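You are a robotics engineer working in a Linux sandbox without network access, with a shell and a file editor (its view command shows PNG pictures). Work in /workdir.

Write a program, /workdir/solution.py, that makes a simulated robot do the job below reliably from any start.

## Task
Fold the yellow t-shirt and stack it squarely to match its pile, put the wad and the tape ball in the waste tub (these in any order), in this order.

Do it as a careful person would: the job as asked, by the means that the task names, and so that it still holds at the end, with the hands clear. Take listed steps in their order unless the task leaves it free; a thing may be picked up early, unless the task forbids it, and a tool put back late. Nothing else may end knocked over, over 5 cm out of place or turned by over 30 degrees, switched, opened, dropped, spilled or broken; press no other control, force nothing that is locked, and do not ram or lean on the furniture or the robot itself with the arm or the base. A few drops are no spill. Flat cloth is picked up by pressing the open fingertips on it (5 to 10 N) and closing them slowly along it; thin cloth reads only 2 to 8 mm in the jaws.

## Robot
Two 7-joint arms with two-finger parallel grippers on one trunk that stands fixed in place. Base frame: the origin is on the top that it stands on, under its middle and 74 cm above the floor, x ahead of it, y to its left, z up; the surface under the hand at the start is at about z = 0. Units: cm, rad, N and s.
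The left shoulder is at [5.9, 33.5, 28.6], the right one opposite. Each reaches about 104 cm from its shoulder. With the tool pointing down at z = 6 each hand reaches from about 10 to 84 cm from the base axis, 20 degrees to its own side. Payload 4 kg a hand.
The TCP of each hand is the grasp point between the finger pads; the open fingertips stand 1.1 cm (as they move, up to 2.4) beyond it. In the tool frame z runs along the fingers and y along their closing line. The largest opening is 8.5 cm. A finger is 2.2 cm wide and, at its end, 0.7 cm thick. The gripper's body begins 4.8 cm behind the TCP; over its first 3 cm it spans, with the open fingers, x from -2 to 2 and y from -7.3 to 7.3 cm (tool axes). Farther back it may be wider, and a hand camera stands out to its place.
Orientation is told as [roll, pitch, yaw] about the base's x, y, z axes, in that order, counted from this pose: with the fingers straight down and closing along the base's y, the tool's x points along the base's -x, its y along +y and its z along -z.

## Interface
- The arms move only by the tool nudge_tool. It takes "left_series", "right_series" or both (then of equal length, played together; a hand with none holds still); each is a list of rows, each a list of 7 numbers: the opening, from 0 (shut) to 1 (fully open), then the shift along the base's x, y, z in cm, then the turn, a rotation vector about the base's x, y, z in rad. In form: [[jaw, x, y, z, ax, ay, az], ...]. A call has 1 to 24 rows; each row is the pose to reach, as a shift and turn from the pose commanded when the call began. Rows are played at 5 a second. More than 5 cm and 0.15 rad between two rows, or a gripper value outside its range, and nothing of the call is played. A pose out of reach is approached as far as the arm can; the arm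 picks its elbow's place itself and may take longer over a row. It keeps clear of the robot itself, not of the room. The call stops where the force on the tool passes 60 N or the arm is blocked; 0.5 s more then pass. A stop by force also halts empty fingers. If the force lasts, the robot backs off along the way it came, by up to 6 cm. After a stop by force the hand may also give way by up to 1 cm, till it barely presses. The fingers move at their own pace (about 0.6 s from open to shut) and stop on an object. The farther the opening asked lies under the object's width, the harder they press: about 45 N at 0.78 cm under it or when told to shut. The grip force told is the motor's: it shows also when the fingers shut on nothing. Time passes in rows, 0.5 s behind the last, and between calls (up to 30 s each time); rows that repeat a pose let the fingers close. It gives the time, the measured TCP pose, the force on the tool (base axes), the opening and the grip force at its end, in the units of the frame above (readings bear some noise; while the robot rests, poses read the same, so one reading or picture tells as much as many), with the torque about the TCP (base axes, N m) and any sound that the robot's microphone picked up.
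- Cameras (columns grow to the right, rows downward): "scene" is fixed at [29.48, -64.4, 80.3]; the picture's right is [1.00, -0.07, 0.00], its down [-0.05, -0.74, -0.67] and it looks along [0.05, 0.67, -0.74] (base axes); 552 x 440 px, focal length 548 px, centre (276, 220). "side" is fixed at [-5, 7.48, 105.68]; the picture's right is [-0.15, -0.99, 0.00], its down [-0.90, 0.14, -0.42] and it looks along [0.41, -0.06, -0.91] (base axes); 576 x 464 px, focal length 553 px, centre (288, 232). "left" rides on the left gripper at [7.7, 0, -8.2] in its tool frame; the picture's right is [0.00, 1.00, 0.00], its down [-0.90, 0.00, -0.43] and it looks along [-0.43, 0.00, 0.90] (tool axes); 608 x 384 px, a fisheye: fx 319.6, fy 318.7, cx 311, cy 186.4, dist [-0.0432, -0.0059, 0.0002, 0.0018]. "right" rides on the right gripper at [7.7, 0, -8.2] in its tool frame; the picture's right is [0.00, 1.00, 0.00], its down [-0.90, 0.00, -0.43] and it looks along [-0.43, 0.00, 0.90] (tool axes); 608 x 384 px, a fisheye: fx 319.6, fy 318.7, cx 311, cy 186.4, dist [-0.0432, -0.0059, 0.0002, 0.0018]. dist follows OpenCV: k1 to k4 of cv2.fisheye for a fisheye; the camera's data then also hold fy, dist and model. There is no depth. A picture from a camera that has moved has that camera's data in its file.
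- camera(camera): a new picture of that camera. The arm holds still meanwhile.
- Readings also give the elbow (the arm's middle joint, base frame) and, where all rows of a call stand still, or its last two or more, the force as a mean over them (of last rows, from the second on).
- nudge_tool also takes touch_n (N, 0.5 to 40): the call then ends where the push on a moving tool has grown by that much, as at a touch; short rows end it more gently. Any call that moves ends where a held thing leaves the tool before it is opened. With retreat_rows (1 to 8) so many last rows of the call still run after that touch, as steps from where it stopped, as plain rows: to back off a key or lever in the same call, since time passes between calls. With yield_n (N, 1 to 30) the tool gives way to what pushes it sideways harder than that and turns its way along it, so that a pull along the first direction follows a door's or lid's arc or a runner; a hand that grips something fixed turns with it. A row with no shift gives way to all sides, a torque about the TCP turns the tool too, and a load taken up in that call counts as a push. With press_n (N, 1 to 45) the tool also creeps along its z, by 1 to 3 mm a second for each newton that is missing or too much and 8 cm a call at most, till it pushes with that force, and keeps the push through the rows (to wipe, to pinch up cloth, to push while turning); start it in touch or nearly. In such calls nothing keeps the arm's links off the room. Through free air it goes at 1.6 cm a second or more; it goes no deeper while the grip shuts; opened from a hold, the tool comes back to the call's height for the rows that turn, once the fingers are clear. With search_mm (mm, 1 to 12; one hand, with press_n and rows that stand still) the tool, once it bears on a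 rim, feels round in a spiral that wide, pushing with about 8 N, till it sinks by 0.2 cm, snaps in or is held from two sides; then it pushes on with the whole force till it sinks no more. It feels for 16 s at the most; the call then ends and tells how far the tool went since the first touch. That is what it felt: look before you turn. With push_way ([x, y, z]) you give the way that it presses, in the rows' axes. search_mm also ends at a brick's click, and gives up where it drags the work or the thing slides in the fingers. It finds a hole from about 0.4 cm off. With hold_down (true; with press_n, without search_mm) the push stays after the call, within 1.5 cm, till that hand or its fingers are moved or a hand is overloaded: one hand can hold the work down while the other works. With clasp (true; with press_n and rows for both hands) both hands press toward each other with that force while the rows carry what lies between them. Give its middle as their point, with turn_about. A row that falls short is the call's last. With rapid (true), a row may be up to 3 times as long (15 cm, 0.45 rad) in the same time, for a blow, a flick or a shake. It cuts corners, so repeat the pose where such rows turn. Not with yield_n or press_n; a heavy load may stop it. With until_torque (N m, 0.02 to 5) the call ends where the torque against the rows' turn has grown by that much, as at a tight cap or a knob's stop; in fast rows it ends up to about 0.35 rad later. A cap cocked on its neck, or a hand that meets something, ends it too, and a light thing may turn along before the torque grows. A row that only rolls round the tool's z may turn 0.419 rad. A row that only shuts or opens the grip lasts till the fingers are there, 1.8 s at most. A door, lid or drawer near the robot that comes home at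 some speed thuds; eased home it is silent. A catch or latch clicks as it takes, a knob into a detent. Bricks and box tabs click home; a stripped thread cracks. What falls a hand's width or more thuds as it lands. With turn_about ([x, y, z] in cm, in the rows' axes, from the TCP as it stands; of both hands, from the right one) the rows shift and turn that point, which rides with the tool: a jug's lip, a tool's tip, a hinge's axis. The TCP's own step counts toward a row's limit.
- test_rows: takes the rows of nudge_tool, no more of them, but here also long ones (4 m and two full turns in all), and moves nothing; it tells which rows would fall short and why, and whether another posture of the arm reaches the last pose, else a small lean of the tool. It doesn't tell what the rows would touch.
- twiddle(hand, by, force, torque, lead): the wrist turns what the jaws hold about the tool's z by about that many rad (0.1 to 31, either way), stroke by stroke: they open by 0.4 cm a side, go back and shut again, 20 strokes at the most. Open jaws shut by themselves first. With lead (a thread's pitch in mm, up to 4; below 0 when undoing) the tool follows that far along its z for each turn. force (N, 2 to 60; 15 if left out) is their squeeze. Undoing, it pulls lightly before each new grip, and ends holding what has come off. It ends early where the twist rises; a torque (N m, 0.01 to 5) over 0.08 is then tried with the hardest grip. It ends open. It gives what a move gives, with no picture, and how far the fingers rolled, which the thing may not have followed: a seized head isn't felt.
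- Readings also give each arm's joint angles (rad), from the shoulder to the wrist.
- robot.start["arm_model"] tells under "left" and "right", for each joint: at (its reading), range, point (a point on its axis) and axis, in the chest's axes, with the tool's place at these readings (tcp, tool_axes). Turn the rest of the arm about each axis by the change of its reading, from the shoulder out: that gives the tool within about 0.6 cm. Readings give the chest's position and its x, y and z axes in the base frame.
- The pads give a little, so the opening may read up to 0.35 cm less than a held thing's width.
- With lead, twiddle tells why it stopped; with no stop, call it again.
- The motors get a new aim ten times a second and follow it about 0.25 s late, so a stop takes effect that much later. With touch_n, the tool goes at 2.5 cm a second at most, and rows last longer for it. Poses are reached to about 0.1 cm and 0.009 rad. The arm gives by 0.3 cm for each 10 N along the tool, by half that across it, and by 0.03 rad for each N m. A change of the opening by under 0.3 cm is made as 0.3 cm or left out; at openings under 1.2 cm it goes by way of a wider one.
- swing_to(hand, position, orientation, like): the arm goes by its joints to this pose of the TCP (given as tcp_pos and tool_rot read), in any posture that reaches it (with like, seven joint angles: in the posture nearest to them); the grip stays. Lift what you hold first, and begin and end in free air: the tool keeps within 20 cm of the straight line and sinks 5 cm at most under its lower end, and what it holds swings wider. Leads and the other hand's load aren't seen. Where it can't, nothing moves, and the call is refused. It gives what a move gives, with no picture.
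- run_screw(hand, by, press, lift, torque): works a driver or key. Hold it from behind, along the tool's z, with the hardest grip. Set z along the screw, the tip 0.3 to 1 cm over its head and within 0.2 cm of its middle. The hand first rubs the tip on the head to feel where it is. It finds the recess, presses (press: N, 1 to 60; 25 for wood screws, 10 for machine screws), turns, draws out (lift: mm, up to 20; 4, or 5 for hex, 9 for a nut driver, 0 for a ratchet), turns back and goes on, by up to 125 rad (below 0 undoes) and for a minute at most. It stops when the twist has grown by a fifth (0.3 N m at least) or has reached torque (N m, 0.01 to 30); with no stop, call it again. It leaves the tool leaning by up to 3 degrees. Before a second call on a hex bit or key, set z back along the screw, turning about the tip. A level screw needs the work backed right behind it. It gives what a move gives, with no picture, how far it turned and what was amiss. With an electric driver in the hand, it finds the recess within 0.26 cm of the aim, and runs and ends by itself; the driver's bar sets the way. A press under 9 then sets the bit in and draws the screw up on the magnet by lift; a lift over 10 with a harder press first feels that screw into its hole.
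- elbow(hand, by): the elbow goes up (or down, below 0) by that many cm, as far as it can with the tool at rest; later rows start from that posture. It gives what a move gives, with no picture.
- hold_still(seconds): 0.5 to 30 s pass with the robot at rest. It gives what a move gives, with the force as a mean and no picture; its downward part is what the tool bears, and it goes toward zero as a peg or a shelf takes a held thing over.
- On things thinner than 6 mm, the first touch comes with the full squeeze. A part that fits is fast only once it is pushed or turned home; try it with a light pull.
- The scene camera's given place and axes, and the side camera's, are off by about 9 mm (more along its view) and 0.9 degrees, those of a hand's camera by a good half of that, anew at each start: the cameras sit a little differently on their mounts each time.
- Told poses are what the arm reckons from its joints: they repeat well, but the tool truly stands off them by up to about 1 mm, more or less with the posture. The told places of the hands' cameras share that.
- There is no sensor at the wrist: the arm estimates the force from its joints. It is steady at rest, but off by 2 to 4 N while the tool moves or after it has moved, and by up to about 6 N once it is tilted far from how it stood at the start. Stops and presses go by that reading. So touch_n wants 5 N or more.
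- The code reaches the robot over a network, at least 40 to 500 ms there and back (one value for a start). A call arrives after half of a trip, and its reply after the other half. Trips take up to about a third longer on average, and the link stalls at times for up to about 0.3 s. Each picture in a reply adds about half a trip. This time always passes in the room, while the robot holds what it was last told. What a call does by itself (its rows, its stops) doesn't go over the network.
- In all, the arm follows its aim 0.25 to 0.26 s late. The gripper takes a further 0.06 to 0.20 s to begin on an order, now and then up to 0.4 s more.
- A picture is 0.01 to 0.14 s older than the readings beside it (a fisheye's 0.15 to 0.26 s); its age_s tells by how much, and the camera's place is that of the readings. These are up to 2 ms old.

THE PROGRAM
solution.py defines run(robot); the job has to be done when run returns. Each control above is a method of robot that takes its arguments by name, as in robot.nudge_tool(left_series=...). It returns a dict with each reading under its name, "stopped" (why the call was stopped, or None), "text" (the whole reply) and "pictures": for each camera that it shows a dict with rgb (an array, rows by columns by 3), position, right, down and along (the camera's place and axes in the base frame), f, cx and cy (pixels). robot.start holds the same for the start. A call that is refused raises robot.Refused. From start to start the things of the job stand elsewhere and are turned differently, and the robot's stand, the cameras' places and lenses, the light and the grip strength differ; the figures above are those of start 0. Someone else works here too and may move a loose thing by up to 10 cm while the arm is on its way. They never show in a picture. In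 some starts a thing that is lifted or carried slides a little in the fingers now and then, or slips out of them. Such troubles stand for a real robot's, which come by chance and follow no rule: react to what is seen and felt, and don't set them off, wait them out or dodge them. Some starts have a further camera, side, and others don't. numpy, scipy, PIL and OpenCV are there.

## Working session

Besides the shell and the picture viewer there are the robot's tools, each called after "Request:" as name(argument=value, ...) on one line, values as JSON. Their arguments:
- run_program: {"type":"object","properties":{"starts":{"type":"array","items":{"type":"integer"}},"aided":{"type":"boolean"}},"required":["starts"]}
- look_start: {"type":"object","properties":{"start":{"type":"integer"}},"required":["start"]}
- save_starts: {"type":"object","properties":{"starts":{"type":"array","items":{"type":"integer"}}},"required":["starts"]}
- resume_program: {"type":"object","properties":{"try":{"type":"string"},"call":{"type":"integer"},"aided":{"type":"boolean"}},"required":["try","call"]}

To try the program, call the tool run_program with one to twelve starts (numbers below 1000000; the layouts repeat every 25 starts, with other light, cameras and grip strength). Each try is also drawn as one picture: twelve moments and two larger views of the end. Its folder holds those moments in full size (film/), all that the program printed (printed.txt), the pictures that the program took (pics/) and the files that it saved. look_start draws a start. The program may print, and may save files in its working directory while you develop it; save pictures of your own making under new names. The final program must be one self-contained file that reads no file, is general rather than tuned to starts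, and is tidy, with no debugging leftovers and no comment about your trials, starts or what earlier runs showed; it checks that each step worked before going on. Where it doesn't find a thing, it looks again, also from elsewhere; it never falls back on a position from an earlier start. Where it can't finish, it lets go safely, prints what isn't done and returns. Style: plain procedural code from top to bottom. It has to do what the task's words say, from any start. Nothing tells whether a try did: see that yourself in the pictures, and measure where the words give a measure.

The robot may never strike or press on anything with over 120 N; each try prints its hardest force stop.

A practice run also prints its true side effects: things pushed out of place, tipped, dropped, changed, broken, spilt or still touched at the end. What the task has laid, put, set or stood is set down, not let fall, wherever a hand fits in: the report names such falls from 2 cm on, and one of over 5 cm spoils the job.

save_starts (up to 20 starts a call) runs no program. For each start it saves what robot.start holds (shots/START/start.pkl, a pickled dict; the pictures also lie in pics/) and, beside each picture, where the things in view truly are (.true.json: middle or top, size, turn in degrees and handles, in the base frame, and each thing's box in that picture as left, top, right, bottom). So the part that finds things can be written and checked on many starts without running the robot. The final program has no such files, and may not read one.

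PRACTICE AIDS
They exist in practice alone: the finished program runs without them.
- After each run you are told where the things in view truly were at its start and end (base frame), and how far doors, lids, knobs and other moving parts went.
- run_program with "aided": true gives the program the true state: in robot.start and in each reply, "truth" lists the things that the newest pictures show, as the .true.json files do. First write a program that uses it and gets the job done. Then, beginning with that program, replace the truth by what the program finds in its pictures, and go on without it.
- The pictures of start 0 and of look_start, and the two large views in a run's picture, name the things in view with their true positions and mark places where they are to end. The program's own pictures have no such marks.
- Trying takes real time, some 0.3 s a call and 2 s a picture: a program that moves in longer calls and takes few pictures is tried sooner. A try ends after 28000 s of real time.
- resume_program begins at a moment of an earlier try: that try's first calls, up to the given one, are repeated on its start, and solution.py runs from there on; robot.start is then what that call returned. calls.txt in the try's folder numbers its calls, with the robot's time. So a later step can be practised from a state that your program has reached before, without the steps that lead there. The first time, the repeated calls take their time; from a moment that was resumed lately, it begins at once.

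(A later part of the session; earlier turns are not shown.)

```bash
cd /workdir && sed -n 900,1377p solution.py
```

```text
    move(sweeps)
    if holding(ways, 0.7 * thickness):
        return True
    let_go(ways, 2 * out)
    return False


def carry(ways, step=3):
    """Take held cloth on to the end of the ways; tells whether it is still held there."""
    ahead, arrived = ways, False
    while not arrived:
        passed = sum(norm((way - state["pose"][hand])[:, :3]) for hand, way in ahead.items()).argmin()
        ahead = {hand: way[passed + 1:] for hand, way in ahead.items()}
        arrived = not all(len(way) for way in ahead.values()) or move(ahead, step)
    return holding(ways)


def take_back(ways):
    """Carry held cloth back to the start of the ways and let it go; tells whether it stayed held."""
    held = carry({hand: np.vstack([way[:0:-1], way[0] + pose(0, 1.5, 0, 0, 0)]) for hand, way in ways.items()})
    let_go(ways)
    return held


# ---------------------------------------------------------------------------- spreading

def mirrored(points):
    return np.vstack([points, np.array(points)[::-1] * [1, -1]])


def best_place(footprint, stations, work):
    """A frame with room for the footprint, in which `work` gives a low cost."""
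    crowded = 0.3 * np.clip(2 - state["room"], 0, 4) ** 2 + 0.0015 * np.maximum(6 - state["room"], 0)
    coarse, origins = crowded[::PER_CM, ::PER_CM] - crowded.max(), GRID[::PER_CM, ::PER_CM].reshape(-1, 1, 2)

    def covered(corners):
        return cv2.fillPoly(np.zeros((121, 121)), [np.int32(60.5 + corners)], 1)

    def askew(frame):
        return (frame[2] ** 2 + wrap(frame[2] + np.pi * (stations[0][1] < 0)) ** 2) / 2

    def cost(frame):
        cells = on_bench(frame, np.argwhere(covered(footprint).T) - 60)
        return sample(crowded, cells).sum() + askew(frame) + work(frame)

    # How far the hands have to reach at the stations picks one origin for each heading.
    choices = []
    for turned in np.radians(np.arange(-180, 180, 10))[:, None] * UP:
        shape = covered(on_bench(turned, footprint))
        rough = cv2.filter2D(coarse, -1, shape, borderType=cv2.BORDER_CONSTANT).ravel()
        rough += crowded.max() * shape.sum() + askew(turned)
        for hand, way in joined([abreast(turned, *station) for station in stations]).items():
            own, other = (norm(origins + way[:, :2] - shoulder(h)[:2]) for h in (hand, OTHER[hand]))
            mast = norm(origins + way[:, :2])
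            rough += 0.02 * (np.maximum([28 - own, own - 68, 22 - other, 18 - mast], 0) ** 2).sum((0, 2))
        choices.append((rough.min(), turned + np.r_[origins[rough.argmin(), 0], 0]))
    best = cheapest((cost(frame), frame) for _, frame in sorted(choices, key=lambda choice: choice[0])[:9])
    for step in (3, 3, 1.5, 1):
        for change in step * np.diag([1, 1, 0.03]):
            change[:2] -= 22 * change[2] * unit(best[1][2] + QUARTER)
            best = cheapest([best] + [(cost(frame), frame) for frame in best[1] + [change, -change]])
    return best[1]


def find_hem(outline):
    """The shirt's frame and width as told by a straight end between two square sides, or None twice."""
    fits = []
    for turned in np.radians(np.arange(360))[:, None] * UP:
        level, across = in_frame(turned, outline).T
        sides = across[abs(level.max() - level - 4.5) < 0.5]
        half = np.clip(np.ptp(sides), 0.8 * SHIRT_WIDTH, SHIRT_WIDTH) / 2
        edge = mirrored([[-back, half] for back in range(2, 9)] + [[0, out] for out in np.arange(1, half - 1)])
        end = np.median(level[level > level.max() - 2]), (sides.min() + sides.max()) / 2
        frame = np.r_[on_bench(turned, end), turned[2]]
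        fits.append((np.mean(cdist(on_bench(frame, edge), outline).min(1) ** 2) ** 0.5, frame))
    misfit, frame = cheapest(fits)
    if misfit > 0.65:
        return None, None
    left, right = outline[cdist(on_bench(frame, mirrored([[3, SHIRT_WIDTH / 2 + 3]])), outline).argmin(1)]
    return moved(between(left, right), -SHIRT_LENGTH), norm(left - right)


def collar(frame, outline):
    """The place between the collar's two tips."""
    level, across = in_frame(frame, outline).T
    return outline[[np.where(side * across > 0, level, np.inf).argmin() for side in (1, -1)]].mean(0)


def shirt_axis(hem, outline):
    """The frame that runs from the collar to the middle of the hem."""
    end = on_bench(hem, [SHIRT_LENGTH, 0])
    return moved(np.r_[end, heading(end - collar(hem, outline))], -SHIRT_LENGTH)


def half_width(frame, outline, side, level):
    """How far the cloth reaches to one side at a level."""
    points = in_frame(frame, outline)
    return (side * points[abs(points[:, 0] - level) < 1, 1]).max(initial=0)


def lies_flat(hem, outline, slack):
    frame = shirt_axis(hem, outline)
    widths = np.array([[half_width(frame, outline, side, level) for side in (1, -1)]
                       for level in (SLEEVE_LEVEL, 24, 30, 36, 41)]) - SHIRT_WIDTH / 2
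    return (abs(in_frame(frame, outline)[:, 0].min()) < 3.5 and abs(wrap(frame[2] - hem[2])) < 0.05 * slack
            and widths[0].min() > 0 and abs(widths[1:]).max() < slack)


def far_corners(outline):
    """Places to grip a crumpled shirt: two square corners far apart, or else its two ends."""
    pairs = [(one[0] + two[0] - 0.02 * min(norm(one[1] - two[1]), 25), one, two)
             for one, two in itertools.combinations(square_corners(outline, 3), 2) if norm(one[1] - two[1]) > 16]
    if pairs:
        return [place + 1.3 * legs.sum(0) for _, place, legs in cheapest(pairs)[1:]]
    ends = outline[list(np.unravel_index(cdist(outline, outline).argmax(), [len(outline)] * 2))]
    return ends + 0.05 * (ends[::-1] - ends)


def cuffs(hem, outline):
    """Places to grip the sleeves of a shirt that lies roughly spread."""
    outward = unit(hem[2] + np.array([2, -2])).T
    return outline[(outline @ outward.T).argmax(0)] - 1.8 * outward


def shake_out(grips):
    """Lift the shirt at two places and draw it out so that its hem shows."""
    right, left = sorted(grips, key=lambda point: point[1])
    now = between(left, right)
    lift = [(now, 0, norm(left - right), 0), (now, 0, norm(left - right) - 2, 18)]
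    stations = [(42, CUFF_SPAN, 41), (48, CUFF_SPAN, 38), (26, CUFF_SPAN, 28), (14, CUFF_SPAN - 2, 16),
                (9, 34, 4), (8, 32, 1.5)]
    footprint = mirrored([[6, 19], [16, 19], [36, 17], [47, 15]])

    def ways_to(place, span=np.inf):
        across = [(frame, 0, spacing, 40) for frame, spacing
                  in zip(frames_between(now, moved(place, 42))[1:], (28, 35, 41))]
        return joined([abreast(frame, along, min(spacing, span), z) for frame, along, spacing, z
                       in lift + across + [(place, *station) for station in stations]])

    def work(place):
        return 0.5 * effort(ways_to(place), 2) + effort(joined([abreast(place, 33, 28, 0)]))

    place = best_place(footprint, stations[1::4], work)
    ways = ways_to(place)
    if pinch(ways):
        move({hand: way[1:2] for hand, way in ways.items()}, step=3)
        # The hands part only till the cloth between them is taut.
        if not move({hand: way[2:6] for hand, way in ways.items()}, touch_n=8) and state["reading"]["stopped"]:
            ways = ways_to(place, norm((state["pose"]["left"] - state["pose"]["right"])[:2]) - 3)
        carry(ways)
        let_go(ways)
        state["shirt"] = on_bench(place, footprint)


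def lay_by_hem(hem, width, turn_over):
    """Lift the shirt by the corners of its hem and lay it down, collar first, where it folds well."""
    swapped = np.argmin([effort(joined([abreast(hem, SHIRT_LENGTH - 1, sign * 28, 0)])) - 4 * sign
                         for sign in (1, -1)])
    before, after = np.pi * swapped * UP, np.pi * (swapped != turn_over) * UP
    lift = [(moved(hem, SHIRT_LENGTH - 1) + before, width - 3, 0), (moved(hem, 34) + before, 28, 24)]
    stations = [(along, 28 * np.cos(after[2]), z) for along, z in ((1, 46), (1, 42), (37, 5), (42, 1))]
    footprint = mirrored([[0, 6], [4, 13], [13, 20], [19, 16], [SHIRT_LENGTH + 3, 16]])

    def ways_to(place):
        across = [(frame, 28, 46) for frame in frames_between(moved(hem, 37) + before, place + after)[1:-1]]
        return joined([abreast(frame, 0, spacing, z) for frame, spacing, z in lift + across]
                      + [abreast(place, *station) for station in stations])

    def work(place):
        folds = [(SLEEVE_LEVEL, 18, 10), (SHIRT_LENGTH - 2, 15, 10)]
        stacking = [abreast(place, along, 13, 2, 0.15) for along in (42, 7)]
        stacking += [abreast(state["pile"][0], 0, 14, 5.5, 0.15)]
        return (0.5 * effort(ways_to(place), 2) + effort(joined(stacking, 2 * np.pi))
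                + 3 * sum(folding_ways(place, side, folds)[0] for side in (1, -1)))

    place = best_place(footprint, stations[::3] + [(7, 13, 2), (42, 13, 2)], work)
    ways = ways_to(place)
    if pinch(ways):
        carry(ways)
        let_go(ways)
        state["shirt"] = on_bench(place, footprint)


def spread_shirt():
    """Get the shirt to lie flat with its back up; gives its frame."""
    lays = 0
    for attempt in range(24):
        colour, outline = see_shirt()
        hem, width = find_hem(outline)
        shows_print = bool(blue_patches(colour, outline))
        if hem is not None and not shows_print and lies_flat(hem, outline, min(0.7 + 0.4 * attempt, 2.3)):
            return shirt_axis(hem, outline)
        if hem is None or width < SHIRT_WIDTH - 4 or lays == 3:
            shake_out(far_corners(outline) if hem is None else cuffs(hem, outline))
            lays = 0
        else:
            # On a shirt that lies doubled, the print shows while its hem lies back up.
            lay_by_hem(hem, width, turn_over=shows_print and in_frame(hem, outline)[:, 0].min() < 9)
            lays += 1
    return require(False, "the shirt does not come to lie flat")


# ---------------------------------------------------------------------------- folding

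def folding_ways(frame, side, points):
    """Cost and ways of turning points (level, distance out, fold line) of one side over."""
    places = on_bench(frame, [(level, side * out) for level, out, _ in points])
    hands = min(itertools.permutations(HANDS, len(points)),
                key=lambda order: norm(places - [shoulder(hand)[:2] for hand in order]).sum())
    choices = []
    for order in (hands, hands[::-1])[:1 + (0 < np.ptp(places[:, 1]) < 12)]:
        ways = joined([{hand: pose(on_bench(frame, [level, side * (line + (out - line) * np.cos(angle))]),
                                   0.8 * (out - line) * np.sin(angle) + np.sqrt(angle / np.pi), frame[2], 0, 0)
                        for hand, (level, out, line) in zip(order, points)}
                       for angle in np.linspace(0, np.pi, 7)])
        choices.append((effort(ways, 6), ways))
    return cheapest(choices)


def best_turned(ways):
    """The ways with each hand's camera on the side where it has room."""
    for hand, way in list(ways.items()):
        choices = [{**ways, **joined([{hand: q + pose(0, 0, turn, 0, 0)} for q in way], 2 * np.pi)}
                   for turn in (0, np.pi)]
        ways = min(choices, key=lambda turned: effort(turned, 6, 1.5))
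    return ways


def make_room(ways, shift):
    """Slide the edge inward where a hand does not fit over it; that way then draws it out again."""
    starts = {hand: way[:1] for hand, way in ways.items()}
    for hand in ways:
        inward = {hand: starts[hand] + pose(shift, 0, 0, 0, 0)}
        if effort({**starts, **inward}) < effort(starts) - 0.8:
            rub(inward, [pose(share * shift, 0, 0, 0, 0) for share in np.linspace(0, 1, 8)])
            starts.update(inward)
    return {hand: np.vstack([starts[hand], way[0] + pose(0, 1, 0, 0, 0), way[1:]]) for hand, way in ways.items()}


def fold_over(ways, height):
    """Lay held cloth down at the end of the ways; if one hand loses it, the other takes it back."""
    if not carry(ways):
        take_back(ways)
        return False
    let_go(ways)
    state["folds"].append((ways, height))
    return True


def fold_side(frame, side):
    """Fold one side in to the pile's width, by its sleeve and its hem; tells whether both are in."""
    half = state["size"][1] / 2
    for _ in range(4):
        level, across = in_frame(frame, state["shirt"]).T
        sleeve = np.argmax(np.minimum(side * across, 19.5) - 0.4 * abs(level - SLEEVE_LEVEL))
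        ends = [(level[sleeve], min(side * across[sleeve], 19.5), 1.5, half),
                (SHIRT_LENGTH - 2, half_width(frame, state["shirt"], side, SHIRT_LENGTH - 2), 1.15, half - 0.25)]
        points = [(level, reach - inset, min(line, reach - inset - 2))
                  for level, reach, inset, line in ends if reach > half + 1.8]
        if not points:
            return True
        ways = make_room(best_turned(folding_ways(frame, side, points)[1]), -4 * side * frame_axes(frame)[1])
        if pinch(ways) and not fold_over(ways, 0):
            break
        see_shirt()
    return False


def measure_strip(frame):
    """The frame at the middle of the strip's hem, the strip's length, and the hem's two corners."""
    strip, (length, _) = rectangle(state["shirt"], frame[2])
    level, across = in_frame(strip, state["shirt"]).T
    hem = np.median(level[(level > 0) & (abs(across) < 4)])
    chest, waist = (on_bench(strip, [along, sum(side * half_width(strip, state["shirt"], side, along) / 2
                                                for side in (1, -1))]) for along in (7 - length / 2, 4))
    axis = np.r_[waist, heading(waist - chest)]
    return moved(axis, hem - 4), length / 2 + hem, state["shirt"][np.argmax([level + across, level - across], 1)]


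def fold_hem_up(frame):
    """Fold the strip over to the pile's length; tells whether that gave a neat packet."""
    size = state["size"]
    for attempt in range(3):
        hem, length, (left, right) = measure_strip(frame)
        inset = 1.2 + 0.3 * attempt
        spacing, travelled = max(norm(left - right) - 2.4, 12.8), 2 * (length - size[0] - inset) - 2.7
        arc = [(0.13, 7), (0.31, 13), (0.52, 17), (0.72, 13.5), (0.9, 8), (1, 3.5)]
        stations = [(between(left, right), 0, 0)] + [(hem, share * travelled, z) for share, z in arc]
        ways = joined([abreast(end, -inset - back, spacing, z, 0.15) for end, back, z in stations], 2 * np.pi)
        if pinch(ways):
            break
        see_shirt()
    else:
        return False
    if not fold_over(ways, 0.8):
        return False
    state["shirt"] = box(moved(hem, size[0] / 2 - length), size)
    outline = see_shirt(0.8)[1]
    length, width = rectangle(outline, frame[2])[1]
    bulge = width - area(outline) / (length - 1)
    return abs([length, width - bulge / 2] - size).max() < TOLERANCE and bulge < TOLERANCE


def unfold():
    """Take back the folds that were made, the last one first, as far as that works."""
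    folds, state["folds"] = state["folds"], []
    for ways, height in reversed(folds):
        ends = {hand: [np.r_[way[-1, :2], height, way[-1, 3:]]] for hand, way in ways.items()}
        if not (pinch(ends) and take_back(ways)):
            break


# ---------------------------------------------------------------------------- stacking

def stacking_ways(fold, length, pile):
    """The hands' ways from the packet's fold, up till it hangs, and down over the pile."""
    hang = length - 2.8
    lifted, over = moved(fold, -16), moved(moved(pile, -length / 2) - HANGING_SKEW * UP, length)
    stations = [(lifted, 16, 0), (lifted, 10, 12), (lifted, 3, 21)]
    stations += [(frame, 3, hang + 9) for frame in frames_between(lifted, over)]
    # The loose ends are drawn up over the pile's edge, so that none of them turns under.
    stations += [(over, along, z) for along, z in ((3, hang + 2.5), (-4, hang + 1.5), (7 - hang, 15),
                                                   (3 - hang, 10), (-hang, PILE_HEIGHT + 1.3))]
    ways = joined([abreast(frame, along, 13.2, z, 0.15) for frame, along, z in stations], 2 * np.pi)
    for way in ways.values():
        way[0, 4:6] -= 0.35 * unit(fold[2])
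    return ways if effort(ways, 6) < 4 else best_turned(ways)


def turn_onto_pile(frame):
    """Lift the packet by its fold and lay it face up on the pile; tells whether it got there."""
    pile = see_pile()[0]
    for _ in range(3):
        packet, (length, _) = rectangle(see_shirt(0.8)[1], frame[2])
        fold = moved(packet, length / 2)
        fold[2] += wrap(heading(fold[:2] - collar(fold, state["shirt"])) - fold[2]) / 2
        ways = stacking_ways(fold, length, pile)
        if scoop(ways, unit(fold[2]), 3, 0.8):
            break
    else:
        return False
    carry({hand: way[:8] for hand, way in ways.items()}, 1.5)
    # The packet has to stop swinging before it lands.
    state["reading"] = state["robot"].hold_still(seconds=3)
    if not holding(ways):
        take_back(ways)
        state["folds"] = []
        return False
    carry({hand: way[7:] for hand, way in ways.items()}, 1.5)
    let_go(ways, -1.5 * unit(pile[2]))
    state["folds"].append((ways, PILE_HEIGHT + 0.6))
    return True


def covers_pile():
    """Whether the packet lies face up on the pile, edge on edge."""
    pile, size = state["pile"][0], state["size"]
    colour, outline = see_cloth(box(pile, size + 6), PILE_HEIGHT + 0.8)
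    patches = [in_frame(pile, centre(patch)) for patch in blue_patches(colour, outline)]
    return (len(patches) == 1 and abs(patches[0] - [size[0] / 2 - PATCH_LEVEL, 0]).max() < TOLERANCE
            and (abs(in_frame(pile, outline)) - size / 2).max() < TOLERANCE)


def fold_and_stack():
    """Tells whether the shirt has come to lie neatly on its pile."""
    # A fresh packet is a little fuller than the pressed shirts of the pile.
    state["size"] = see_pile()[1] + 0.9
    for _ in range(4):
        unfold()
        frame = spread_shirt()
        spread = state["shirt"]
        if (fold_side(frame, 1) and fold_side(frame, -1) and fold_hem_up(frame)
                and turn_onto_pile(frame) and covers_pile()):
            return True
        state["shirt"] = spread
    return False


# ---------------------------------------------------------------------------- litter

def lies_in_tub(name):
    tub, view = see_tub()
    colour = flatten(view, 2)[0]
    shows = is_grey(colour) & (colour.mean(2) > 0.68) if name == "wad" else is_brown(colour)
    return bool(outlines(shows & filled(box(tub, TUB_SIZE - 1.5)), 3))


def grips_round(place):
    """Poses of the left hand round a small thing; in the first, the open fingers have most room."""
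    choices = []
    for turn in np.linspace(-1.6, 1.6, 9):
        yaw = easy_yaw("left", place, heading(-state["walls"][1, :2]) + turn)
        # The lean keeps the hand's camera off the things beyond.
        q = pose(place, 0.7, yaw, -0.3 * unit(yaw), 2 * LITTER_RADIUS + 3)
        room = sample(state["room"], on_bench(np.r_[place, yaw], mirrored([[0, 4], [1, 6.5], [3.5, 2]])))
        choices.append(((np.maximum(3 - room, 0) ** 2).sum() + 2 * ease({"left": q})[1] + turn ** 2, q))
    return [q for _, q in sorted(choices, key=lambda choice: choice[0])]


def pick_up(name, attempt):
    """Grip the thing with the left hand and lift it; tells whether it is held."""
    place = see_litter(name)
    for _ in range(3):
        grip = grips_round(place)[attempt // 2]
        back = unit(grip[3])
        travel({"left": pose(place + 5 * back, 14, grip[3], grip[4:6], 8.5),
                "right": out_of_the_way("right", place)})
        place = fit_litter(name, [take_view("left")], state["bench"] & (norm(GRID - place) < 14))
        if place is None:
            return False
        state[name] = place
        if norm(place - grip[:2]) < 2:
            break
    down = (move({"left": [pose(place + 1.5 * back, 6.5, jaw=grip[6])]})
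            and move({"left": [pose(place - 0.3 * back, grip[2])]}, touch_n=8))
    if down:
        move({"left": [pose(jaw=0)] * 3})
    move({"left": [pose(z=14)]}, step=3)
    return down and holding(["left"], 1.5)


def put_in_tub(name):
    """Set the thing down on the tub's floor, in its own half; tells whether it lies there."""
    for attempt in range(8):
        if pick_up(name, attempt):
            tub = see_tub(jaw=0)[0]
            place = on_bench(tub, np.array([0.4, 2.4]) * (1 if name == "wad" else -1))
            # The fingers open along the tub; across it, their links would jam between its walls.
            travel({"left": pose(place, 14, easy_yaw("left", place, tub[2] + QUARTER), 0, 0)})
            if holding(["left"], 1.5) and move({"left": [pose(z=7.5)]}):
                move({"left": [pose(z=1.2)]}, touch_n=8)
                move({"left": [pose(jaw=2 * LITTER_RADIUS + 0.9)] * 3 + [pose(z=14)]}, step=2)
            if lies_in_tub(name):
                return True
    return False


# ---------------------------------------------------------------------------- the job

def begin(robot):
    state.update(robot=robot, reading=robot.start, chest=np.array(robot.start["chest position"]),
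                 mount={}, shoulder={}, pose={}, wanted={}, folds=[], clearance=2.5)
    for hand in HANDS:
        state["mount"][hand] = np.zeros(6)
        state["shoulder"][hand] = state["chest"] + robot.start["arm_model"][hand]["point"][0] * (1 - UP)
        yaw = easy_yaw(hand, read(hand, "tcp_pos")[:2]) - SIDE[hand] * read(hand, "joint angles")[6]
        state["pose"][hand] = state["wanted"][hand] = measured_pose(hand, pose(yaw=yaw, jaw=8.5))
    # Till the bench has been seen, the arms go little farther to the sides than they stand.
    state["walls"] = np.array([[0, side, max(46, side * read(hand, "tcp_pos")[1] + 12,
                                             side * read(hand, "elbow")[1] + 7)] for hand, side in SIDE.items()])
    state["parcels"] = np.array([[1, 0, 55]])


def clear_hands():
    """Set down what is still held, and lift the hands."""
    full = [hand for hand in HANDS if state["pose"][hand][6] == 0 and holding([hand])]
    if full:
        move({hand: [pose(z=1.5)] for hand in full}, touch_n=8)
        move({hand: [pose(jaw=5.5)] * 3 for hand in full})
    move({hand: [pose(z=max(state["pose"][hand][2], 18))] for hand in HANDS})


def run(robot):
    begin(robot)
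    to_do = {"shirt": "the shirt is not neatly on its pile",
             **{name: f"the {name} is not in the tub" for name in LITTER}}
    try:
        survey()
        if fold_and_stack():
            del to_do["shirt"]
        for name in LITTER:
            if put_in_tub(name):
                del to_do[name]
    except (RuntimeError, robot.Refused) as trouble:
        print(f"Stopped: {trouble}.")
    clear_hands()
    if to_do:
        print(f"Not done: {'; '.join(to_do.values())}.")
```

Request:
run_program(starts=[602,607,608,610,612,613,616,618,619,620,622,624])

```text
start 602: the program ran to its end; ended at 679 s after 155 calls; force stops 0; side effects: none; picture: runs/056_start602/film.png
truly, at the start (base frame, cm): yellow t-shirt middle [40.2, -19.0, 3.2], its own corners (two of the hem, then the upper outer ends) [[32.3, -19.1, 0.1], [39.6, -18.6, 0.1], [44.8, -29.1, 0.1], [35.0, -11.1, 0.1]], the middle of its top edge [48.5, -21.6, 0.5], 21% lying open; wad middle [53.9, 27.0, 1.8], turned 176.0 degrees; waste tub top [38.0, 52.7, 0.4], turned -90.0 degrees; tape ball middle [48.9, 39.9, 1.7], turned 150.0 degrees; waste tub middle [38.0, 52.7, 3.0], turned -90.0 degrees; folded yellow t-shirt middle [28.6, 31.7, 3.1], turned -67.0 degrees; folded yellow t-shirt middle [28.3, 31.9, 1.0], turned -70.0 degrees; returned parcel middle [72.6, 47.0, 5.0], turned -88.0 degrees; returned parcel middle [72.6, -8.0, 3.8], turned -89.0 degrees
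truly, at the end (base frame, cm): yellow t-shirt middle [27.8, 31.6, 5.5], its own corners (two of the hem, then the upper outer ends) [[34.7, 38.8, 4.6], [37.1, 28.9, 4.7], [29.7, 28.5, 5.7], [28.1, 34.9, 6.3]], the middle of its top edge [38.8, 36.8, 4.3], 29% lying open; wad middle [38.9, 56.0, 2.2], turned 38.0 degrees; waste tub top [38.0, 52.7, 0.4], turned -90.0 degrees; tape ball middle [38.1, 50.8, 2.1], turned 61.0 degrees; waste tub middle [38.0, 52.7, 3.0], turned -90.0 degrees; folded yellow t-shirt middle [28.6, 31.7, 3.1], turned -67.0 degrees; green shorts middle [30.0, -54.2, 4.0], its own corners (two of the hem, then the upper outer ends) [[35.7, -72.6, 3.3], [37.3, -70.8, 4.2], [45.3, -59.5, 3.3], [45.3, -60.5, 4.3]], the middle of its top edge [46.1, -41.5, 4.9], 33% lying open; folded yellow t-shirt middle [28.3, 31.9, 1.0], turned -70.0 degrees; folded green shorts middle [32.4, -56.9, 2.4], turned -89.0 degrees; folded green shorts middle [30.4, -57.2, 0.8], turned -91.0 degrees; returned parcel middle [72.6, -35.0, 2.8], turned -88.0 degrees; returned parcel middle [72.6, -8.0, 3.8], turned -89.0 degrees; returned parcel middle [72.6, 47.0, 5.0], turned -88.0 degrees; returned parcel middle [72.6, -62.0, 5.5], turned -91.0 degrees

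start 607: the program ran to its end; ended at 648 s after 151 calls; force stops 0; side effects: none; picture: runs/056_start607/film.png
truly, at the start (base frame, cm): yellow t-shirt middle [31.7, -29.7, 3.2], its own corners (two of the hem, then the upper outer ends) [[23.8, -30.8, 0.1], [31.0, -29.4, 0.1], [37.5, -39.1, 0.1], [25.5, -22.5, 0.1]], the middle of its top edge [40.3, -31.2, 0.5], 21% lying open; wad middle [57.9, 23.5, 1.8], turned 177.0 degrees; waste tub top [38.0, 42.7, 0.4], turned -90.0 degrees; tape ball middle [48.4, 12.9, 1.7], turned -97.0 degrees; folded yellow t-shirt middle [27.1, 20.3, 3.1], turned -90.0 degrees; folded yellow t-shirt middle [26.9, 20.5, 1.0], turned -92.0 degrees; returned parcel middle [72.6, -18.0, 3.8], turned -89.0 degrees; waste tub middle [38.0, 42.7, 3.0], turned -90.0 degrees; returned parcel middle [72.6, 10.0, 3.0], turned -91.0 degrees
truly, at the end (base frame, cm): yellow t-shirt middle [26.6, 20.8, 5.4], its own corners (two of the hem, then the upper outer ends) [[35.9, 24.6, 4.8], [35.0, 16.0, 4.9], [27.3, 17.1, 6.0], [28.2, 26.0, 6.0]], the middle of its top edge [38.2, 22.2, 4.2], 28% lying open; wad middle [38.5, 45.4, 2.2], turned 109.0 degrees; waste tub top [38.0, 42.7, 0.4], turned -90.0 degrees; tape ball middle [37.0, 40.5, 2.1], turned 149.0 degrees; waste tub middle [38.0, 42.7, 3.0], turned -90.0 degrees; folded yellow t-shirt middle [27.0, 20.5, 3.1], turned -89.0 degrees; folded yellow t-shirt middle [26.9, 20.7, 1.0], turned -92.0 degrees; returned parcel middle [72.6, -45.0, 2.8], turned -88.0 degrees; returned parcel middle [72.6, -18.0, 3.8], turned -89.0 degrees; green shorts middle [30.0, -64.2, 4.0], its own corners (two of the hem, then the upper outer ends) [[35.7, -82.6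, 3.3], [37.3, -80.8, 4.2], [45.3, -69.5, 3.3], [45.3, -70.5, 4.3]], the middle of its top edge [46.1, -51.5, 4.9], 33% lying open; returned parcel middle [72.6, 37.0, 5.0], turned -88.0 degrees; folded green shorts middle [32.4, -66.9, 2.4], turned -89.0 degrees; folded green shorts middle [30.4, -67.2, 0.8], turned -91.0 degrees

start 608: the program ran to its end; ended at 666 s after 156 calls; force stops 0; side effects: none; picture: runs/056_start608/film.png
truly, at the start (base frame, cm): yellow t-shirt middle [38.6, -34.3, 3.2], its own corners (two of the hem, then the upper outer ends) [[30.8, -35.7, 0.1], [37.9, -34.1, 0.1], [44.6, -43.6, 0.1], [32.2, -27.3, 0.1]], the middle of its top edge [47.2, -35.6, 0.5], 21% lying open; wad middle [47.3, 10.3, 1.8], turned -165.0 degrees; waste tub top [38.0, 37.7, 0.4], turned -90.0 degrees; tape ball middle [59.7, 18.8, 1.7], turned 20.0 degrees; returned parcel middle [72.6, -23.0, 3.8], turned -89.0 degrees; folded yellow t-shirt middle [21.4, 11.7, 3.1], turned -105.0 degrees; folded yellow t-shirt middle [21.2, 11.9, 1.0], turned -107.0 degrees; waste tub middle [38.0, 37.7, 3.0], turned -90.0 degrees; returned parcel middle [72.6, -50.0, 2.8], turned -88.0 degrees; returned parcel middle [72.6, 5.0, 3.0], turned -91.0 degrees
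truly, at the end (base frame, cm): yellow t-shirt middle [20.7, 11.5, 5.5], its own corners (two of the hem, then the upper outer ends) [[30.7, 13.4, 4.8], [28.5, 4.6, 4.6], [21.5, 7.4, 5.8], [21.4, 14.3, 5.3]], the middle of its top edge [31.8, 7.6, 4.3], 28% lying open; wad middle [38.5, 40.5, 2.2], turned 129.0 degrees; waste tub top [38.0, 37.7, 0.4], turned -90.0 degrees; tape ball middle [37.8, 35.8, 2.1], turned -120.0 degrees; waste tub middle [38.0, 37.7, 3.0], turned -90.0 degrees; returned parcel middle [72.6, -23.0, 3.8], turned -89.0 degrees; folded yellow t-shirt middle [21.4, 11.7, 3.1], turned -105.0 degrees; folded yellow t-shirt middle [21.2, 11.9, 1.0], turned -107.0 degrees; returned parcel middle [72.6, -50.0, 2.8], turned -88.0 degrees; green shorts middle [30.1, -69.2, 4.0], its own corners (two of the hem, then the upper outer ends) [[35.8, -87.6, 3.3], [37.3, -85.8, 4.2], [45.4, -74.4, 3.3], [45.3, -75.5, 4.3]], the middle of its top edge [46.1, -56.5, 4.9], 33% lying open; folded green shorts middle [32.4, -71.9, 2.4], turned -89.0 degrees; folded green shorts middle [30.5, -72.2, 0.8], turned -91.0 degrees

start 610: the program ran to its end; ended at 581 s after 149 calls; force stops 0; side effects: none; picture: runs/056_start610/film.png
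truly, at the start (base frame, cm): yellow t-shirt middle [44.5, -24.7, 3.2], its own corners (two of the hem, then the upper outer ends) [[36.6, -25.7, 0.1], [43.8, -24.4, 0.1], [50.2, -34.2, 0.1], [38.5, -17.4, 0.1]], the middle of its top edge [53.0, -26.3, 0.5], 21% lying open; wad middle [46.5, 18.3, 1.8], turned 84.0 degrees; waste tub top [38.0, 47.7, 0.4], turned -90.0 degrees; tape ball middle [50.2, 25.9, 1.7], turned -23.0 degrees; waste tub middle [38.0, 47.7, 3.0], turned -90.0 degrees; returned parcel middle [72.6, 42.0, 5.0], turned -88.0 degrees; folded yellow t-shirt middle [27.7, 17.0, 3.1], turned -67.0 degrees; folded yellow t-shirt middle [27.4, 17.2, 1.0], turned -69.0 degrees; returned parcel middle [72.6, 15.0, 3.0], turned -91.0 degrees
truly, at the end (base frame, cm): yellow t-shirt middle [27.1, 16.9, 5.6], its own corners (two of the hem, then the upper outer ends) [[34.2, 23.2, 4.7], [35.4, 15.8, 5.2], [28.4, 15.2, 5.5], [27.5, 21.6, 6.2]], the middle of its top edge [37.7, 22.0, 4.2], 28% lying open; wad middle [38.5, 49.9, 2.2], turned -9.0 degrees; waste tub top [38.0, 47.7, 0.4], turned -90.0 degrees; tape ball middle [37.4, 45.3, 2.1], turned -131.0 degrees; waste tub middle [38.0, 47.7, 3.0], turned -90.0 degrees; green shorts middle [30.0, -59.2, 4.0], its own corners (two of the hem, then the upper outer ends) [[35.7, -77.6, 3.3], [37.3, -75.8, 4.2], [45.3, -64.5, 3.3], [45.3, -65.5, 4.3]], the middle of its top edge [46.1, -46.5, 4.9], 33% lying open; returned parcel middle [72.6, -40.0, 2.8], turned -88.0 degrees; folded yellow t-shirt middle [27.6, 17.0, 3.1], turned -67.0 degrees; folded green shorts middle [32.4, -61.9, 2.4], turned -89.0 degrees; folded green shorts middle [30.4, -62.2, 0.8], turned -91.0 degrees; folded yellow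 t-shirt middle [27.4, 17.2, 1.0], turned -69.0 degrees; returned parcel middle [72.6, -13.0, 3.8], turned -89.0 degrees; returned parcel middle [72.6, 42.0, 5.0], turned -88.0 degrees

start 612: the program ran to its end; ended at 776 s after 185 calls; force stops 0; side effects: none; picture: runs/056_start612/film.png
truly, at the start (base frame, cm): yellow t-shirt middle [9.7, -13.9, 3.2], its own corners (two of the hem, then the upper outer ends) [[4.0, -8.3, 0.1], [9.5, -13.1, 0.1], [5.7, -24.2, 0.1], [11.7, -4.6, 0.1]], the middle of its top edge [13.6, -21.6, 0.5], 21% lying open; wad middle [44.6, 10.9, 1.8], turned 140.0 degrees; waste tub top [57.1, 38.7, 0.4], turned -135.0 degrees; tape ball middle [56.5, 21.5, 1.7], turned 14.0 degrees; folded yellow t-shirt middle [33.3, 32.7, 3.1], turned -111.0 degrees; returned parcel middle [38.6, -28.7, 3.8], turned -134.0 degrees; returned parcel middle [58.4, -8.9, 3.0], turned -136.0 degrees; waste tub middle [57.1, 38.7, 3.0], turned -135.0 degrees; folded yellow t-shirt middle [33.2, 33.0, 1.0], turned -113.0 degrees
truly, at the end (base frame, cm): yellow t-shirt middle [33.0, 32.4, 5.5], its own corners (two of the hem, then the upper outer ends) [[42.4, 32.1, 4.8], [39.1, 25.0, 4.7], [33.4, 28.3, 5.2], [37.9, 33.9, 6.2]], the middle of its top edge [43.9, 28.4, 4.1], 28% lying open; wad middle [59.7, 40.6, 2.2], turned 94.0 degrees; waste tub top [57.1, 38.7, 0.4], turned -135.0 degrees; tape ball middle [55.6, 37.0, 2.1], turned -88.0 degrees; returned parcel middle [38.6, -28.7, 3.8], turned -134.0 degrees; waste tub middle [57.1, 38.7, 3.0], turned -135.0 degrees; returned parcel middle [58.4, -8.9, 3.0], turned -136.0 degrees; folded yellow t-shirt middle [33.3, 32.7, 3.1], turned -111.0 degrees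; folded yellow t-shirt middle [33.2, 33.0, 1.0], turned -113.0 degrees; returned parcel middle [77.5, 10.2, 5.0], turned -133.0 degrees; returned parcel middle [19.5, -47.8, 2.8], turned -133.0 degrees

start 613: the program ran to its end; ended at 739 s after 176 calls; force stops 0; side effects: none; picture: runs/056_start613/film.png
truly, at the start (base frame, cm): yellow t-shirt middle [9.3, -12.2, 3.2], its own corners (two of the hem, then the upper outer ends) [[3.4, -6.9, 0.1], [9.1, -11.5, 0.1], [5.7, -22.7, 0.1], [11.0, -2.9, 0.1]], the middle of its top edge [13.5, -19.8, 0.5], 21% lying open; wad middle [42.3, 15.0, 1.8], turned -69.0 degrees; waste tub top [57.1, 38.7, 0.4], turned -135.0 degrees; tape ball middle [48.6, 0.7, 1.7], turned 28.0 degrees; returned parcel middle [58.4, -8.9, 3.0], turned -136.0 degrees; returned parcel middle [38.6, -28.7, 3.8], turned -134.0 degrees; folded yellow t-shirt middle [31.0, 33.1, 3.1], turned -138.0 degrees; folded yellow t-shirt middle [30.9, 33.2, 1.0], turned -141.0 degrees; waste tub middle [57.1, 38.7, 3.0], turned -135.0 degrees; returned parcel middle [77.5, 10.2, 5.0], turned -133.0 degrees
truly, at the end (base frame, cm): yellow t-shirt middle [30.5, 33.3, 5.6], its own corners (two of the hem, then the upper outer ends) [[39.3, 28.0, 4.6], [29.0, 23.8, 5.7], [28.2, 26.3, 5.8], [33.6, 33.6, 6.5]], the middle of its top edge [39.0, 24.8, 4.1], 28% lying open; wad middle [59.5, 40.2, 2.2], turned -154.0 degrees; waste tub top [57.1, 38.7, 0.4], turned -135.0 degrees; tape ball middle [55.8, 37.4, 2.1], turned -38.0 degrees; returned parcel middle [38.6, -28.7, 3.8], turned -134.0 degrees; waste tub middle [57.1, 38.7, 3.0], turned -135.0 degrees; returned parcel middle [58.4, -8.9, 3.0], turned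 -136.0 degrees; folded yellow t-shirt middle [31.0, 33.1, 3.1], turned -138.0 degrees; folded yellow t-shirt middle [30.9, 33.2, 1.0], turned -141.0 degrees; returned parcel middle [77.5, 10.2, 5.0], turned -133.0 degrees; returned parcel middle [19.5, -47.8, 2.8], turned -133.0 degrees

start 616: the program ran to its end; ended at 589 s after 145 calls; force stops 0; side effects: none; picture: runs/056_start616/film.png
truly, at the start (base frame, cm): yellow t-shirt middle [34.4, -34.3, 3.2], its own corners (two of the hem, then the upper outer ends) [[26.5, -35.2, 0.1], [33.7, -34.0, 0.1], [40.0, -43.8, 0.1], [28.4, -26.9, 0.1]], the middle of its top edge [42.9, -36.0, 0.5], 20% lying open; wad middle [52.4, 2.5, 1.8], turned 148.0 degrees; waste tub top [33.0, 37.7, 0.4], turned -90.0 degrees; tape ball middle [55.0, 20.8, 1.7], turned 157.0 degrees; folded yellow t-shirt middle [27.5, 16.7, 3.1], turned -113.0 degrees; folded yellow t-shirt middle [27.3, 17.5, 1.0], turned -115.0 degrees; returned parcel middle [67.6, -23.0, 3.8], turned -89.0 degrees; waste tub middle [33.0, 37.7, 3.0], turned -90.0 degrees; returned parcel middle [67.6, 32.0, 5.0], turned -88.0 degrees; returned parcel middle [67.6, 5.0, 3.0], turned -91.0 degrees
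truly, at the end (base frame, cm): yellow t-shirt middle [27.3, 17.1, 5.6], its own corners (two of the hem, then the upper outer ends) [[37.8, 19.7, 5.9], [33.2, 10.9, 5.4], [27.3, 12.3, 5.2], [34.2, 15.7, 5.6]], the middle of its top edge [37.4, 11.9, 4.3], 28% lying open; wad middle [33.7, 40.6, 2.2], turned 82.0 degrees; waste tub top [33.0, 37.7, 0.4], turned -90.0 degrees; tape ball middle [32.9, 35.6, 2.1], turned 70.0 degrees; waste tub middle [33.0, 37.7, 3.0], turned -90.0 degrees; returned parcel middle [67.6, -23.0, 3.8], turned -89.0 degrees; folded yellow t-shirt middle [27.5, 16.7, 3.1], turned -113.0 degrees; folded yellow t-shirt middle [27.3, 17.5, 1.0], turned -115.0 degrees; returned parcel middle [67.6, -50.0, 2.8], turned -88.0 degrees; green shorts middle [25.0, -69.2, 4.0], its own corners (two of the hem, then the upper outer ends) [[30.7, -87.6, 3.3], [32.3, -85.8, 4.2], [40.3, -74.4, 3.3], [40.3, -75.5, 4.3]], the middle of its top edge [41.1, -56.5, 4.9], 33% lying open

start 618: the program ran to its end; ended at 763 s after 188 calls; force stops 0; side effects: none; picture: runs/056_start618/film.png
truly, at the start (base frame, cm): yellow t-shirt middle [9.1, -13.4, 3.2], its own corners (two of the hem, then the upper outer ends) [[3.3, -8.0, 0.1], [8.9, -12.7, 0.1], [5.2, -23.8, 0.1], [11.0, -4.2, 0.1]], the middle of its top edge [13.2, -21.1, 0.5], 20% lying open; wad middle [47.8, 20.5, 1.8], turned 116.0 degrees; waste tub top [57.1, 38.7, 0.4], turned -135.0 degrees; tape ball middle [58.5, 10.4, 1.7], turned -163.0 degrees; returned parcel middle [58.4, -8.9, 3.0], turned -136.0 degrees; folded yellow t-shirt middle [30.6, 34.5, 3.1], turned -118.0 degrees; returned parcel middle [38.6, -28.7, 3.8], turned -134.0 degrees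; folded yellow t-shirt middle [31.0, 35.2, 1.0], turned -120.0 degrees; waste tub middle [57.1, 38.7, 3.0], turned -135.0 degrees; returned parcel middle [77.5, 10.2, 5.0], turned -133.0 degrees
truly, at the end (base frame, cm): yellow t-shirt middle [30.1, 34.0, 5.5], its own corners (two of the hem, then the upper outer ends) [[40.3, 33.9, 4.6], [35.1, 25.2, 4.9], [30.5, 26.7, 5.6], [33.3, 36.0, 5.9]], the middle of its top edge [39.6, 27.0, 4.1], 27% lying open; wad middle [59.4, 40.1, 2.2], turned 70.0 degrees; waste tub top [57.1, 38.7, 0.4], turned -135.0 degrees; tape ball middle [55.3, 37.6, 2.1], turned 107.0 degrees; returned parcel middle [38.6, -28.7, 3.8], turned -134.0 degrees; waste tub middle [57.1, 38.7, 3.0], turned -135.0 degrees; returned parcel middle [58.4, -8.9, 3.0], turned -136.0 degrees; folded yellow t-shirt middle [30.6, 34.5, 3.1], turned -118.0 degrees; folded yellow t-shirt middle [31.0, 35.2, 1.0], turned -120.0 degrees; returned parcel middle [77.5, 10.2, 5.0], turned -133.0 degrees; returned parcel middle [19.5, -47.8, 2.8], turned -133.0 degrees

start 619: the program ran to its end; ended at 585 s after 146 calls; force stops 0; side effects: none; picture: runs/056_start619/film.png
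truly, at the start (base frame, cm): yellow t-shirt middle [42.4, -27.9, 3.2], its own corners (two of the hem, then the upper outer ends) [[34.6, -28.6, 0.1], [41.8, -27.5, 0.1], [47.8, -37.6, 0.1], [36.7, -20.4, 0.1]], the middle of its top edge [50.9, -29.8, 0.5], 21% lying open; wad middle [58.3, 23.2, 1.8], turned -110.0 degrees; waste tub top [38.0, 42.7, 0.4], turned -90.0 degrees; tape ball middle [49.2, 22.8, 1.7], turned 156.0 degrees; folded yellow t-shirt middle [30.0, 19.3, 3.1], turned -108.0 degrees; folded yellow t-shirt middle [29.9, 19.9, 1.0], turned -111.0 degrees; waste tub middle [38.0, 42.7, 3.0], turned -90.0 degrees; returned parcel middle [72.6, 37.0, 5.0], turned -88.0 degrees; returned parcel middle [72.6, 10.0, 3.0], turned -91.0 degrees; returned parcel middle [72.6, -18.0, 3.8], turned -89.0 degrees
truly, at the end (base frame, cm): yellow t-shirt middle [29.1, 19.4, 5.5], its own corners (two of the hem, then the upper outer ends) [[39.2, 21.1, 4.7], [35.0, 12.3, 5.5], [28.8, 16.1, 5.2], [33.7, 20.0, 4.6]], the middle of its top edge [40.0, 14.5, 4.3], 28% lying open; wad middle [38.5, 45.2, 2.2], turned -153.0 degrees; waste tub top [38.0, 42.7, 0.4], turned -90.0 degrees; tape ball middle [37.4, 40.6, 2.1], turned 63.0 degrees; waste tub middle [38.0, 42.7, 3.0], turned -90.0 degrees; folded yellow t-shirt middle [30.0, 19.8, 3.1], turned -107.0 degrees; folded yellow t-shirt middle [29.9, 19.9, 1.0], turned -111.0 degrees; returned parcel middle [72.6, -45.0, 2.8], turned -88.0 degrees; returned parcel middle [72.6, -18.0, 3.8], turned -89.0 degrees; green shorts middle [30.0, -64.2, 4.0], its own corners (two of the hem, then the upper outer ends) [[35.7, -82.6, 3.3], [37.3, -80.8, 4.2], [45.3, -69.5, 3.3], [45.3, -70.5, 4.3]], the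 middle of its top edge [46.1, -51.5, 4.9], 33% lying open; returned parcel middle [72.6, 37.0, 5.0], turned -88.0 degrees; folded green shorts middle [32.4, -66.9, 2.4], turned -89.0 degrees; folded green shorts middle [30.4, -67.2, 0.8], turned -91.0 degrees

start 620: the program ran to its end; ended at 599 s after 143 calls; force stops 0; side effects: none; picture: runs/056_start620/film.png
truly, at the start (base frame, cm): yellow t-shirt middle [30.0, -23.8, 3.2], its own corners (two of the hem, then the upper outer ends) [[22.2, -24.9, 0.1], [29.3, -23.5, 0.1], [35.8, -33.2, 0.1], [23.9, -16.6, 0.1]], the middle of its top edge [38.6, -25.3, 0.5], 20% lying open; wad middle [48.1, 18.4, 1.8], turned 43.0 degrees; waste tub top [33.0, 47.7, 0.4], turned -90.0 degrees; tape ball middle [40.1, 32.7, 1.7], turned -175.0 degrees; returned parcel middle [67.6, 42.0, 5.0], turned -88.0 degrees; waste tub middle [33.0, 47.7, 3.0], turned -90.0 degrees; folded yellow t-shirt middle [25.6, 16.4, 3.1], turned -80.0 degrees; folded yellow t-shirt middle [25.6, 17.3, 1.0], turned -82.0 degrees; returned parcel middle [67.6, -13.0, 3.8], turned -89.0 degrees; returned parcel middle [67.6, 15.0, 3.0], turned -91.0 degrees
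truly, at the end (base frame, cm): yellow t-shirt middle [24.7, 16.5, 5.5], its own corners (two of the hem, then the upper outer ends) [[31.6, 22.0, 4.6], [32.2, 12.3, 4.9], [26.0, 14.0, 5.2], [26.3, 19.9, 6.2]], the middle of its top edge [37.1, 18.5, 4.0], 29% lying open; wad middle [33.5, 51.0, 2.2], turned -70.0 degrees; waste tub top [33.1, 47.7, 0.4], turned -90.0 degrees; tape ball middle [33.0, 45.7, 2.1], turned 49.0 degrees; waste tub middle [33.1, 47.7, 3.0], turned -90.0 degrees; returned parcel middle [67.6, -40.0, 2.8], turned -88.0 degrees; folded yellow t-shirt middle [25.5, 16.5, 3.1], turned -79.0 degrees; returned parcel middle [67.6, -13.0, 3.8], turned -89.0 degrees; green shorts middle [25.0, -59.2, 4.0], its own corners (two of the hem, then the upper outer ends) [[30.7, -77.6, 3.3], [32.3, -75.8, 4.2], [40.3, -64.4, 3.3], [40.3, -65.5, 4.3]], the middle of its top edge [41.1, -46.5, 4.9], 33% lying open; folded yellow t-shirt middle [25.5, 17.4, 1.0], turned -82.0 degrees; folded green shorts middle [27.4, -61.9, 2.4], turned -89.0 degrees; folded green shorts middle [25.4, -62.2, 0.8], turned -91.0 degrees; returned parcel middle [67.6, 42.0, 5.0], turned -88.0 degrees; returned parcel middle [67.6, -67.0, 5.5], turned -91.0 degrees

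start 622: the program ran to its end; ended at 614 s after 146 calls; force stops 0; side effects: none; picture: runs/056_start622/film.png
truly, at the start (base frame, cm): yellow t-shirt middle [34.4, -18.8, 3.2], its own corners (two of the hem, then the upper outer ends) [[26.5, -19.2, 0.1], [33.7, -18.4, 0.1], [39.3, -28.7, 0.1], [28.9, -11.1, 0.1]], the middle of its top edge [42.8, -21.0, 0.5], 21% lying open; wad middle [56.3, 22.1, 1.8], turned 22.0 degrees; waste tub top [38.0, 52.7, 0.4], turned -90.0 degrees; tape ball middle [60.2, 34.3, 1.7], turned -128.0 degrees; folded yellow t-shirt middle [28.7, 33.0, 3.1], turned -83.0 degrees; folded yellow t-shirt middle [28.7, 33.8, 1.0], turned -85.0 degrees; waste tub middle [38.0, 52.7, 3.0], turned -90.0 degrees; returned parcel middle [72.6, 20.0, 3.0], turned -91.0 degrees; returned parcel middle [72.6, 47.0, 5.0], turned -88.0 degrees; returned parcel middle [72.6, -8.0, 3.8], turned -89.0 degrees
truly, at the end (base frame, cm): yellow t-shirt middle [27.6, 33.1, 5.5], its own corners (two of the hem, then the upper outer ends) [[37.1, 38.6, 4.7], [37.0, 29.6, 5.2], [27.5, 31.7, 6.5], [27.0, 37.3, 5.2]], the middle of its top edge [39.2, 34.4, 4.3], 27% lying open; wad middle [38.4, 55.3, 2.2], turned -72.0 degrees; waste tub top [38.0, 52.7, 0.4], turned -90.0 degrees; tape ball middle [37.3, 50.6, 2.1], turned 121.0 degrees; waste tub middle [38.0, 52.7, 3.0], turned -90.0 degrees; folded yellow t-shirt middle [28.7, 33.0, 3.1], turned -83.0 degrees; folded yellow t-shirt middle [28.7, 33.8, 1.0], turned -85.0 degrees; green shorts middle [30.0, -54.2, 4.0], its own corners (two of the hem, then the upper outer ends) [[35.7, -72.6, 3.3], [37.3, -70.8, 4.2], [45.3, -59.5, 3.3], [45.3, -60.5, 4.3]],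 the middle of its top edge [46.1, -41.5, 4.9], 33% lying open; folded green shorts middle [32.4, -56.9, 2.4], turned -89.0 degrees; folded green shorts middle [30.4, -57.2, 0.8], turned -91.0 degrees; returned parcel middle [72.6, -35.0, 2.8], turned -88.0 degrees; returned parcel middle [72.6, -8.0, 3.8], turned -89.0 degrees; returned parcel middle [72.6, 47.0, 5.0], turned -88.0 degrees; returned parcel middle [72.6, -62.0, 5.5], turned -91.0 degrees

start 624: the program ran to its end; ended at 576 s after 147 calls; force stops 0; side effects: none; picture: runs/056_start624/film.png
truly, at the start (base frame, cm): yellow t-shirt middle [43.1, -29.3, 3.2], its own corners (two of the hem, then the upper outer ends) [[35.2, -29.6, 0.1], [42.5, -28.9, 0.1], [47.9, -39.3, 0.1], [37.8, -21.5, 0.1]], the middle of its top edge [51.5, -31.7, 0.5], 20% lying open; wad middle [48.5, 4.1, 1.8], turned 116.0 degrees; waste tub top [38.0, 42.7, 0.4], turned -90.0 degrees; tape ball middle [53.2, 26.6, 1.7], turned -15.0 degrees; folded yellow t-shirt middle [27.9, 20.5, 3.1], turned -113.0 degrees; waste tub middle [38.0, 42.7, 3.0], turned -90.0 degrees; folded yellow t-shirt middle [27.7, 21.4, 1.0], turned -116.0 degrees; returned parcel middle [72.6, 37.0, 5.0], turned -88.0 degrees; returned parcel middle [72.6, 10.0, 3.0], turned -91.0 degrees; returned parcel middle [72.6, -18.0, 3.8], turned -89.0 degrees
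truly, at the end (base frame, cm): yellow t-shirt middle [27.3, 21.0, 5.6], its own corners (two of the hem, then the upper outer ends) [[37.0, 21.9, 4.9], [32.7, 14.8, 5.1], [27.5, 16.4, 6.3], [31.5, 23.4, 6.4]], the middle of its top edge [37.8, 16.1, 4.3], 27% lying open; wad middle [38.6, 45.5, 2.2], turned -24.0 degrees; waste tub top [38.0, 42.7, 0.4], turned -90.0 degrees; tape ball middle [37.4, 40.7, 2.1], turned -117.0 degrees; waste tub middle [38.0, 42.7, 3.0], turned -90.0 degrees; folded yellow t-shirt middle [27.9, 20.5, 3.1], turned -113.0 degrees; folded yellow t-shirt middle [27.7, 21.4, 1.0], turned -116.0 degrees; returned parcel middle [72.6, -45.0, 2.8], turned -88.0 degrees; returned parcel middle [72.6, -18.0, 3.8], turned -89.0 degrees; green shorts middle [30.1, -64.2, 4.0], its own corners (two of the hem, then the upper outer ends) [[35.8, -82.6, 3.3], [37.3, -80.8, 4.2], [45.4, -69.4, 3.3], [45.3, -70.5, 4.3]], the middle of its top edge [46.1, -51.5, 4.9], 33% lying open; returned parcel middle [72.6, 37.0, 5.0], turned -88.0 degrees; folded green shorts middle [32.4, -66.9, 2.4], turned -89.0 degrees; folded green shorts middle [30.5, -67.2, 0.8], turned -91.0 degrees
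```

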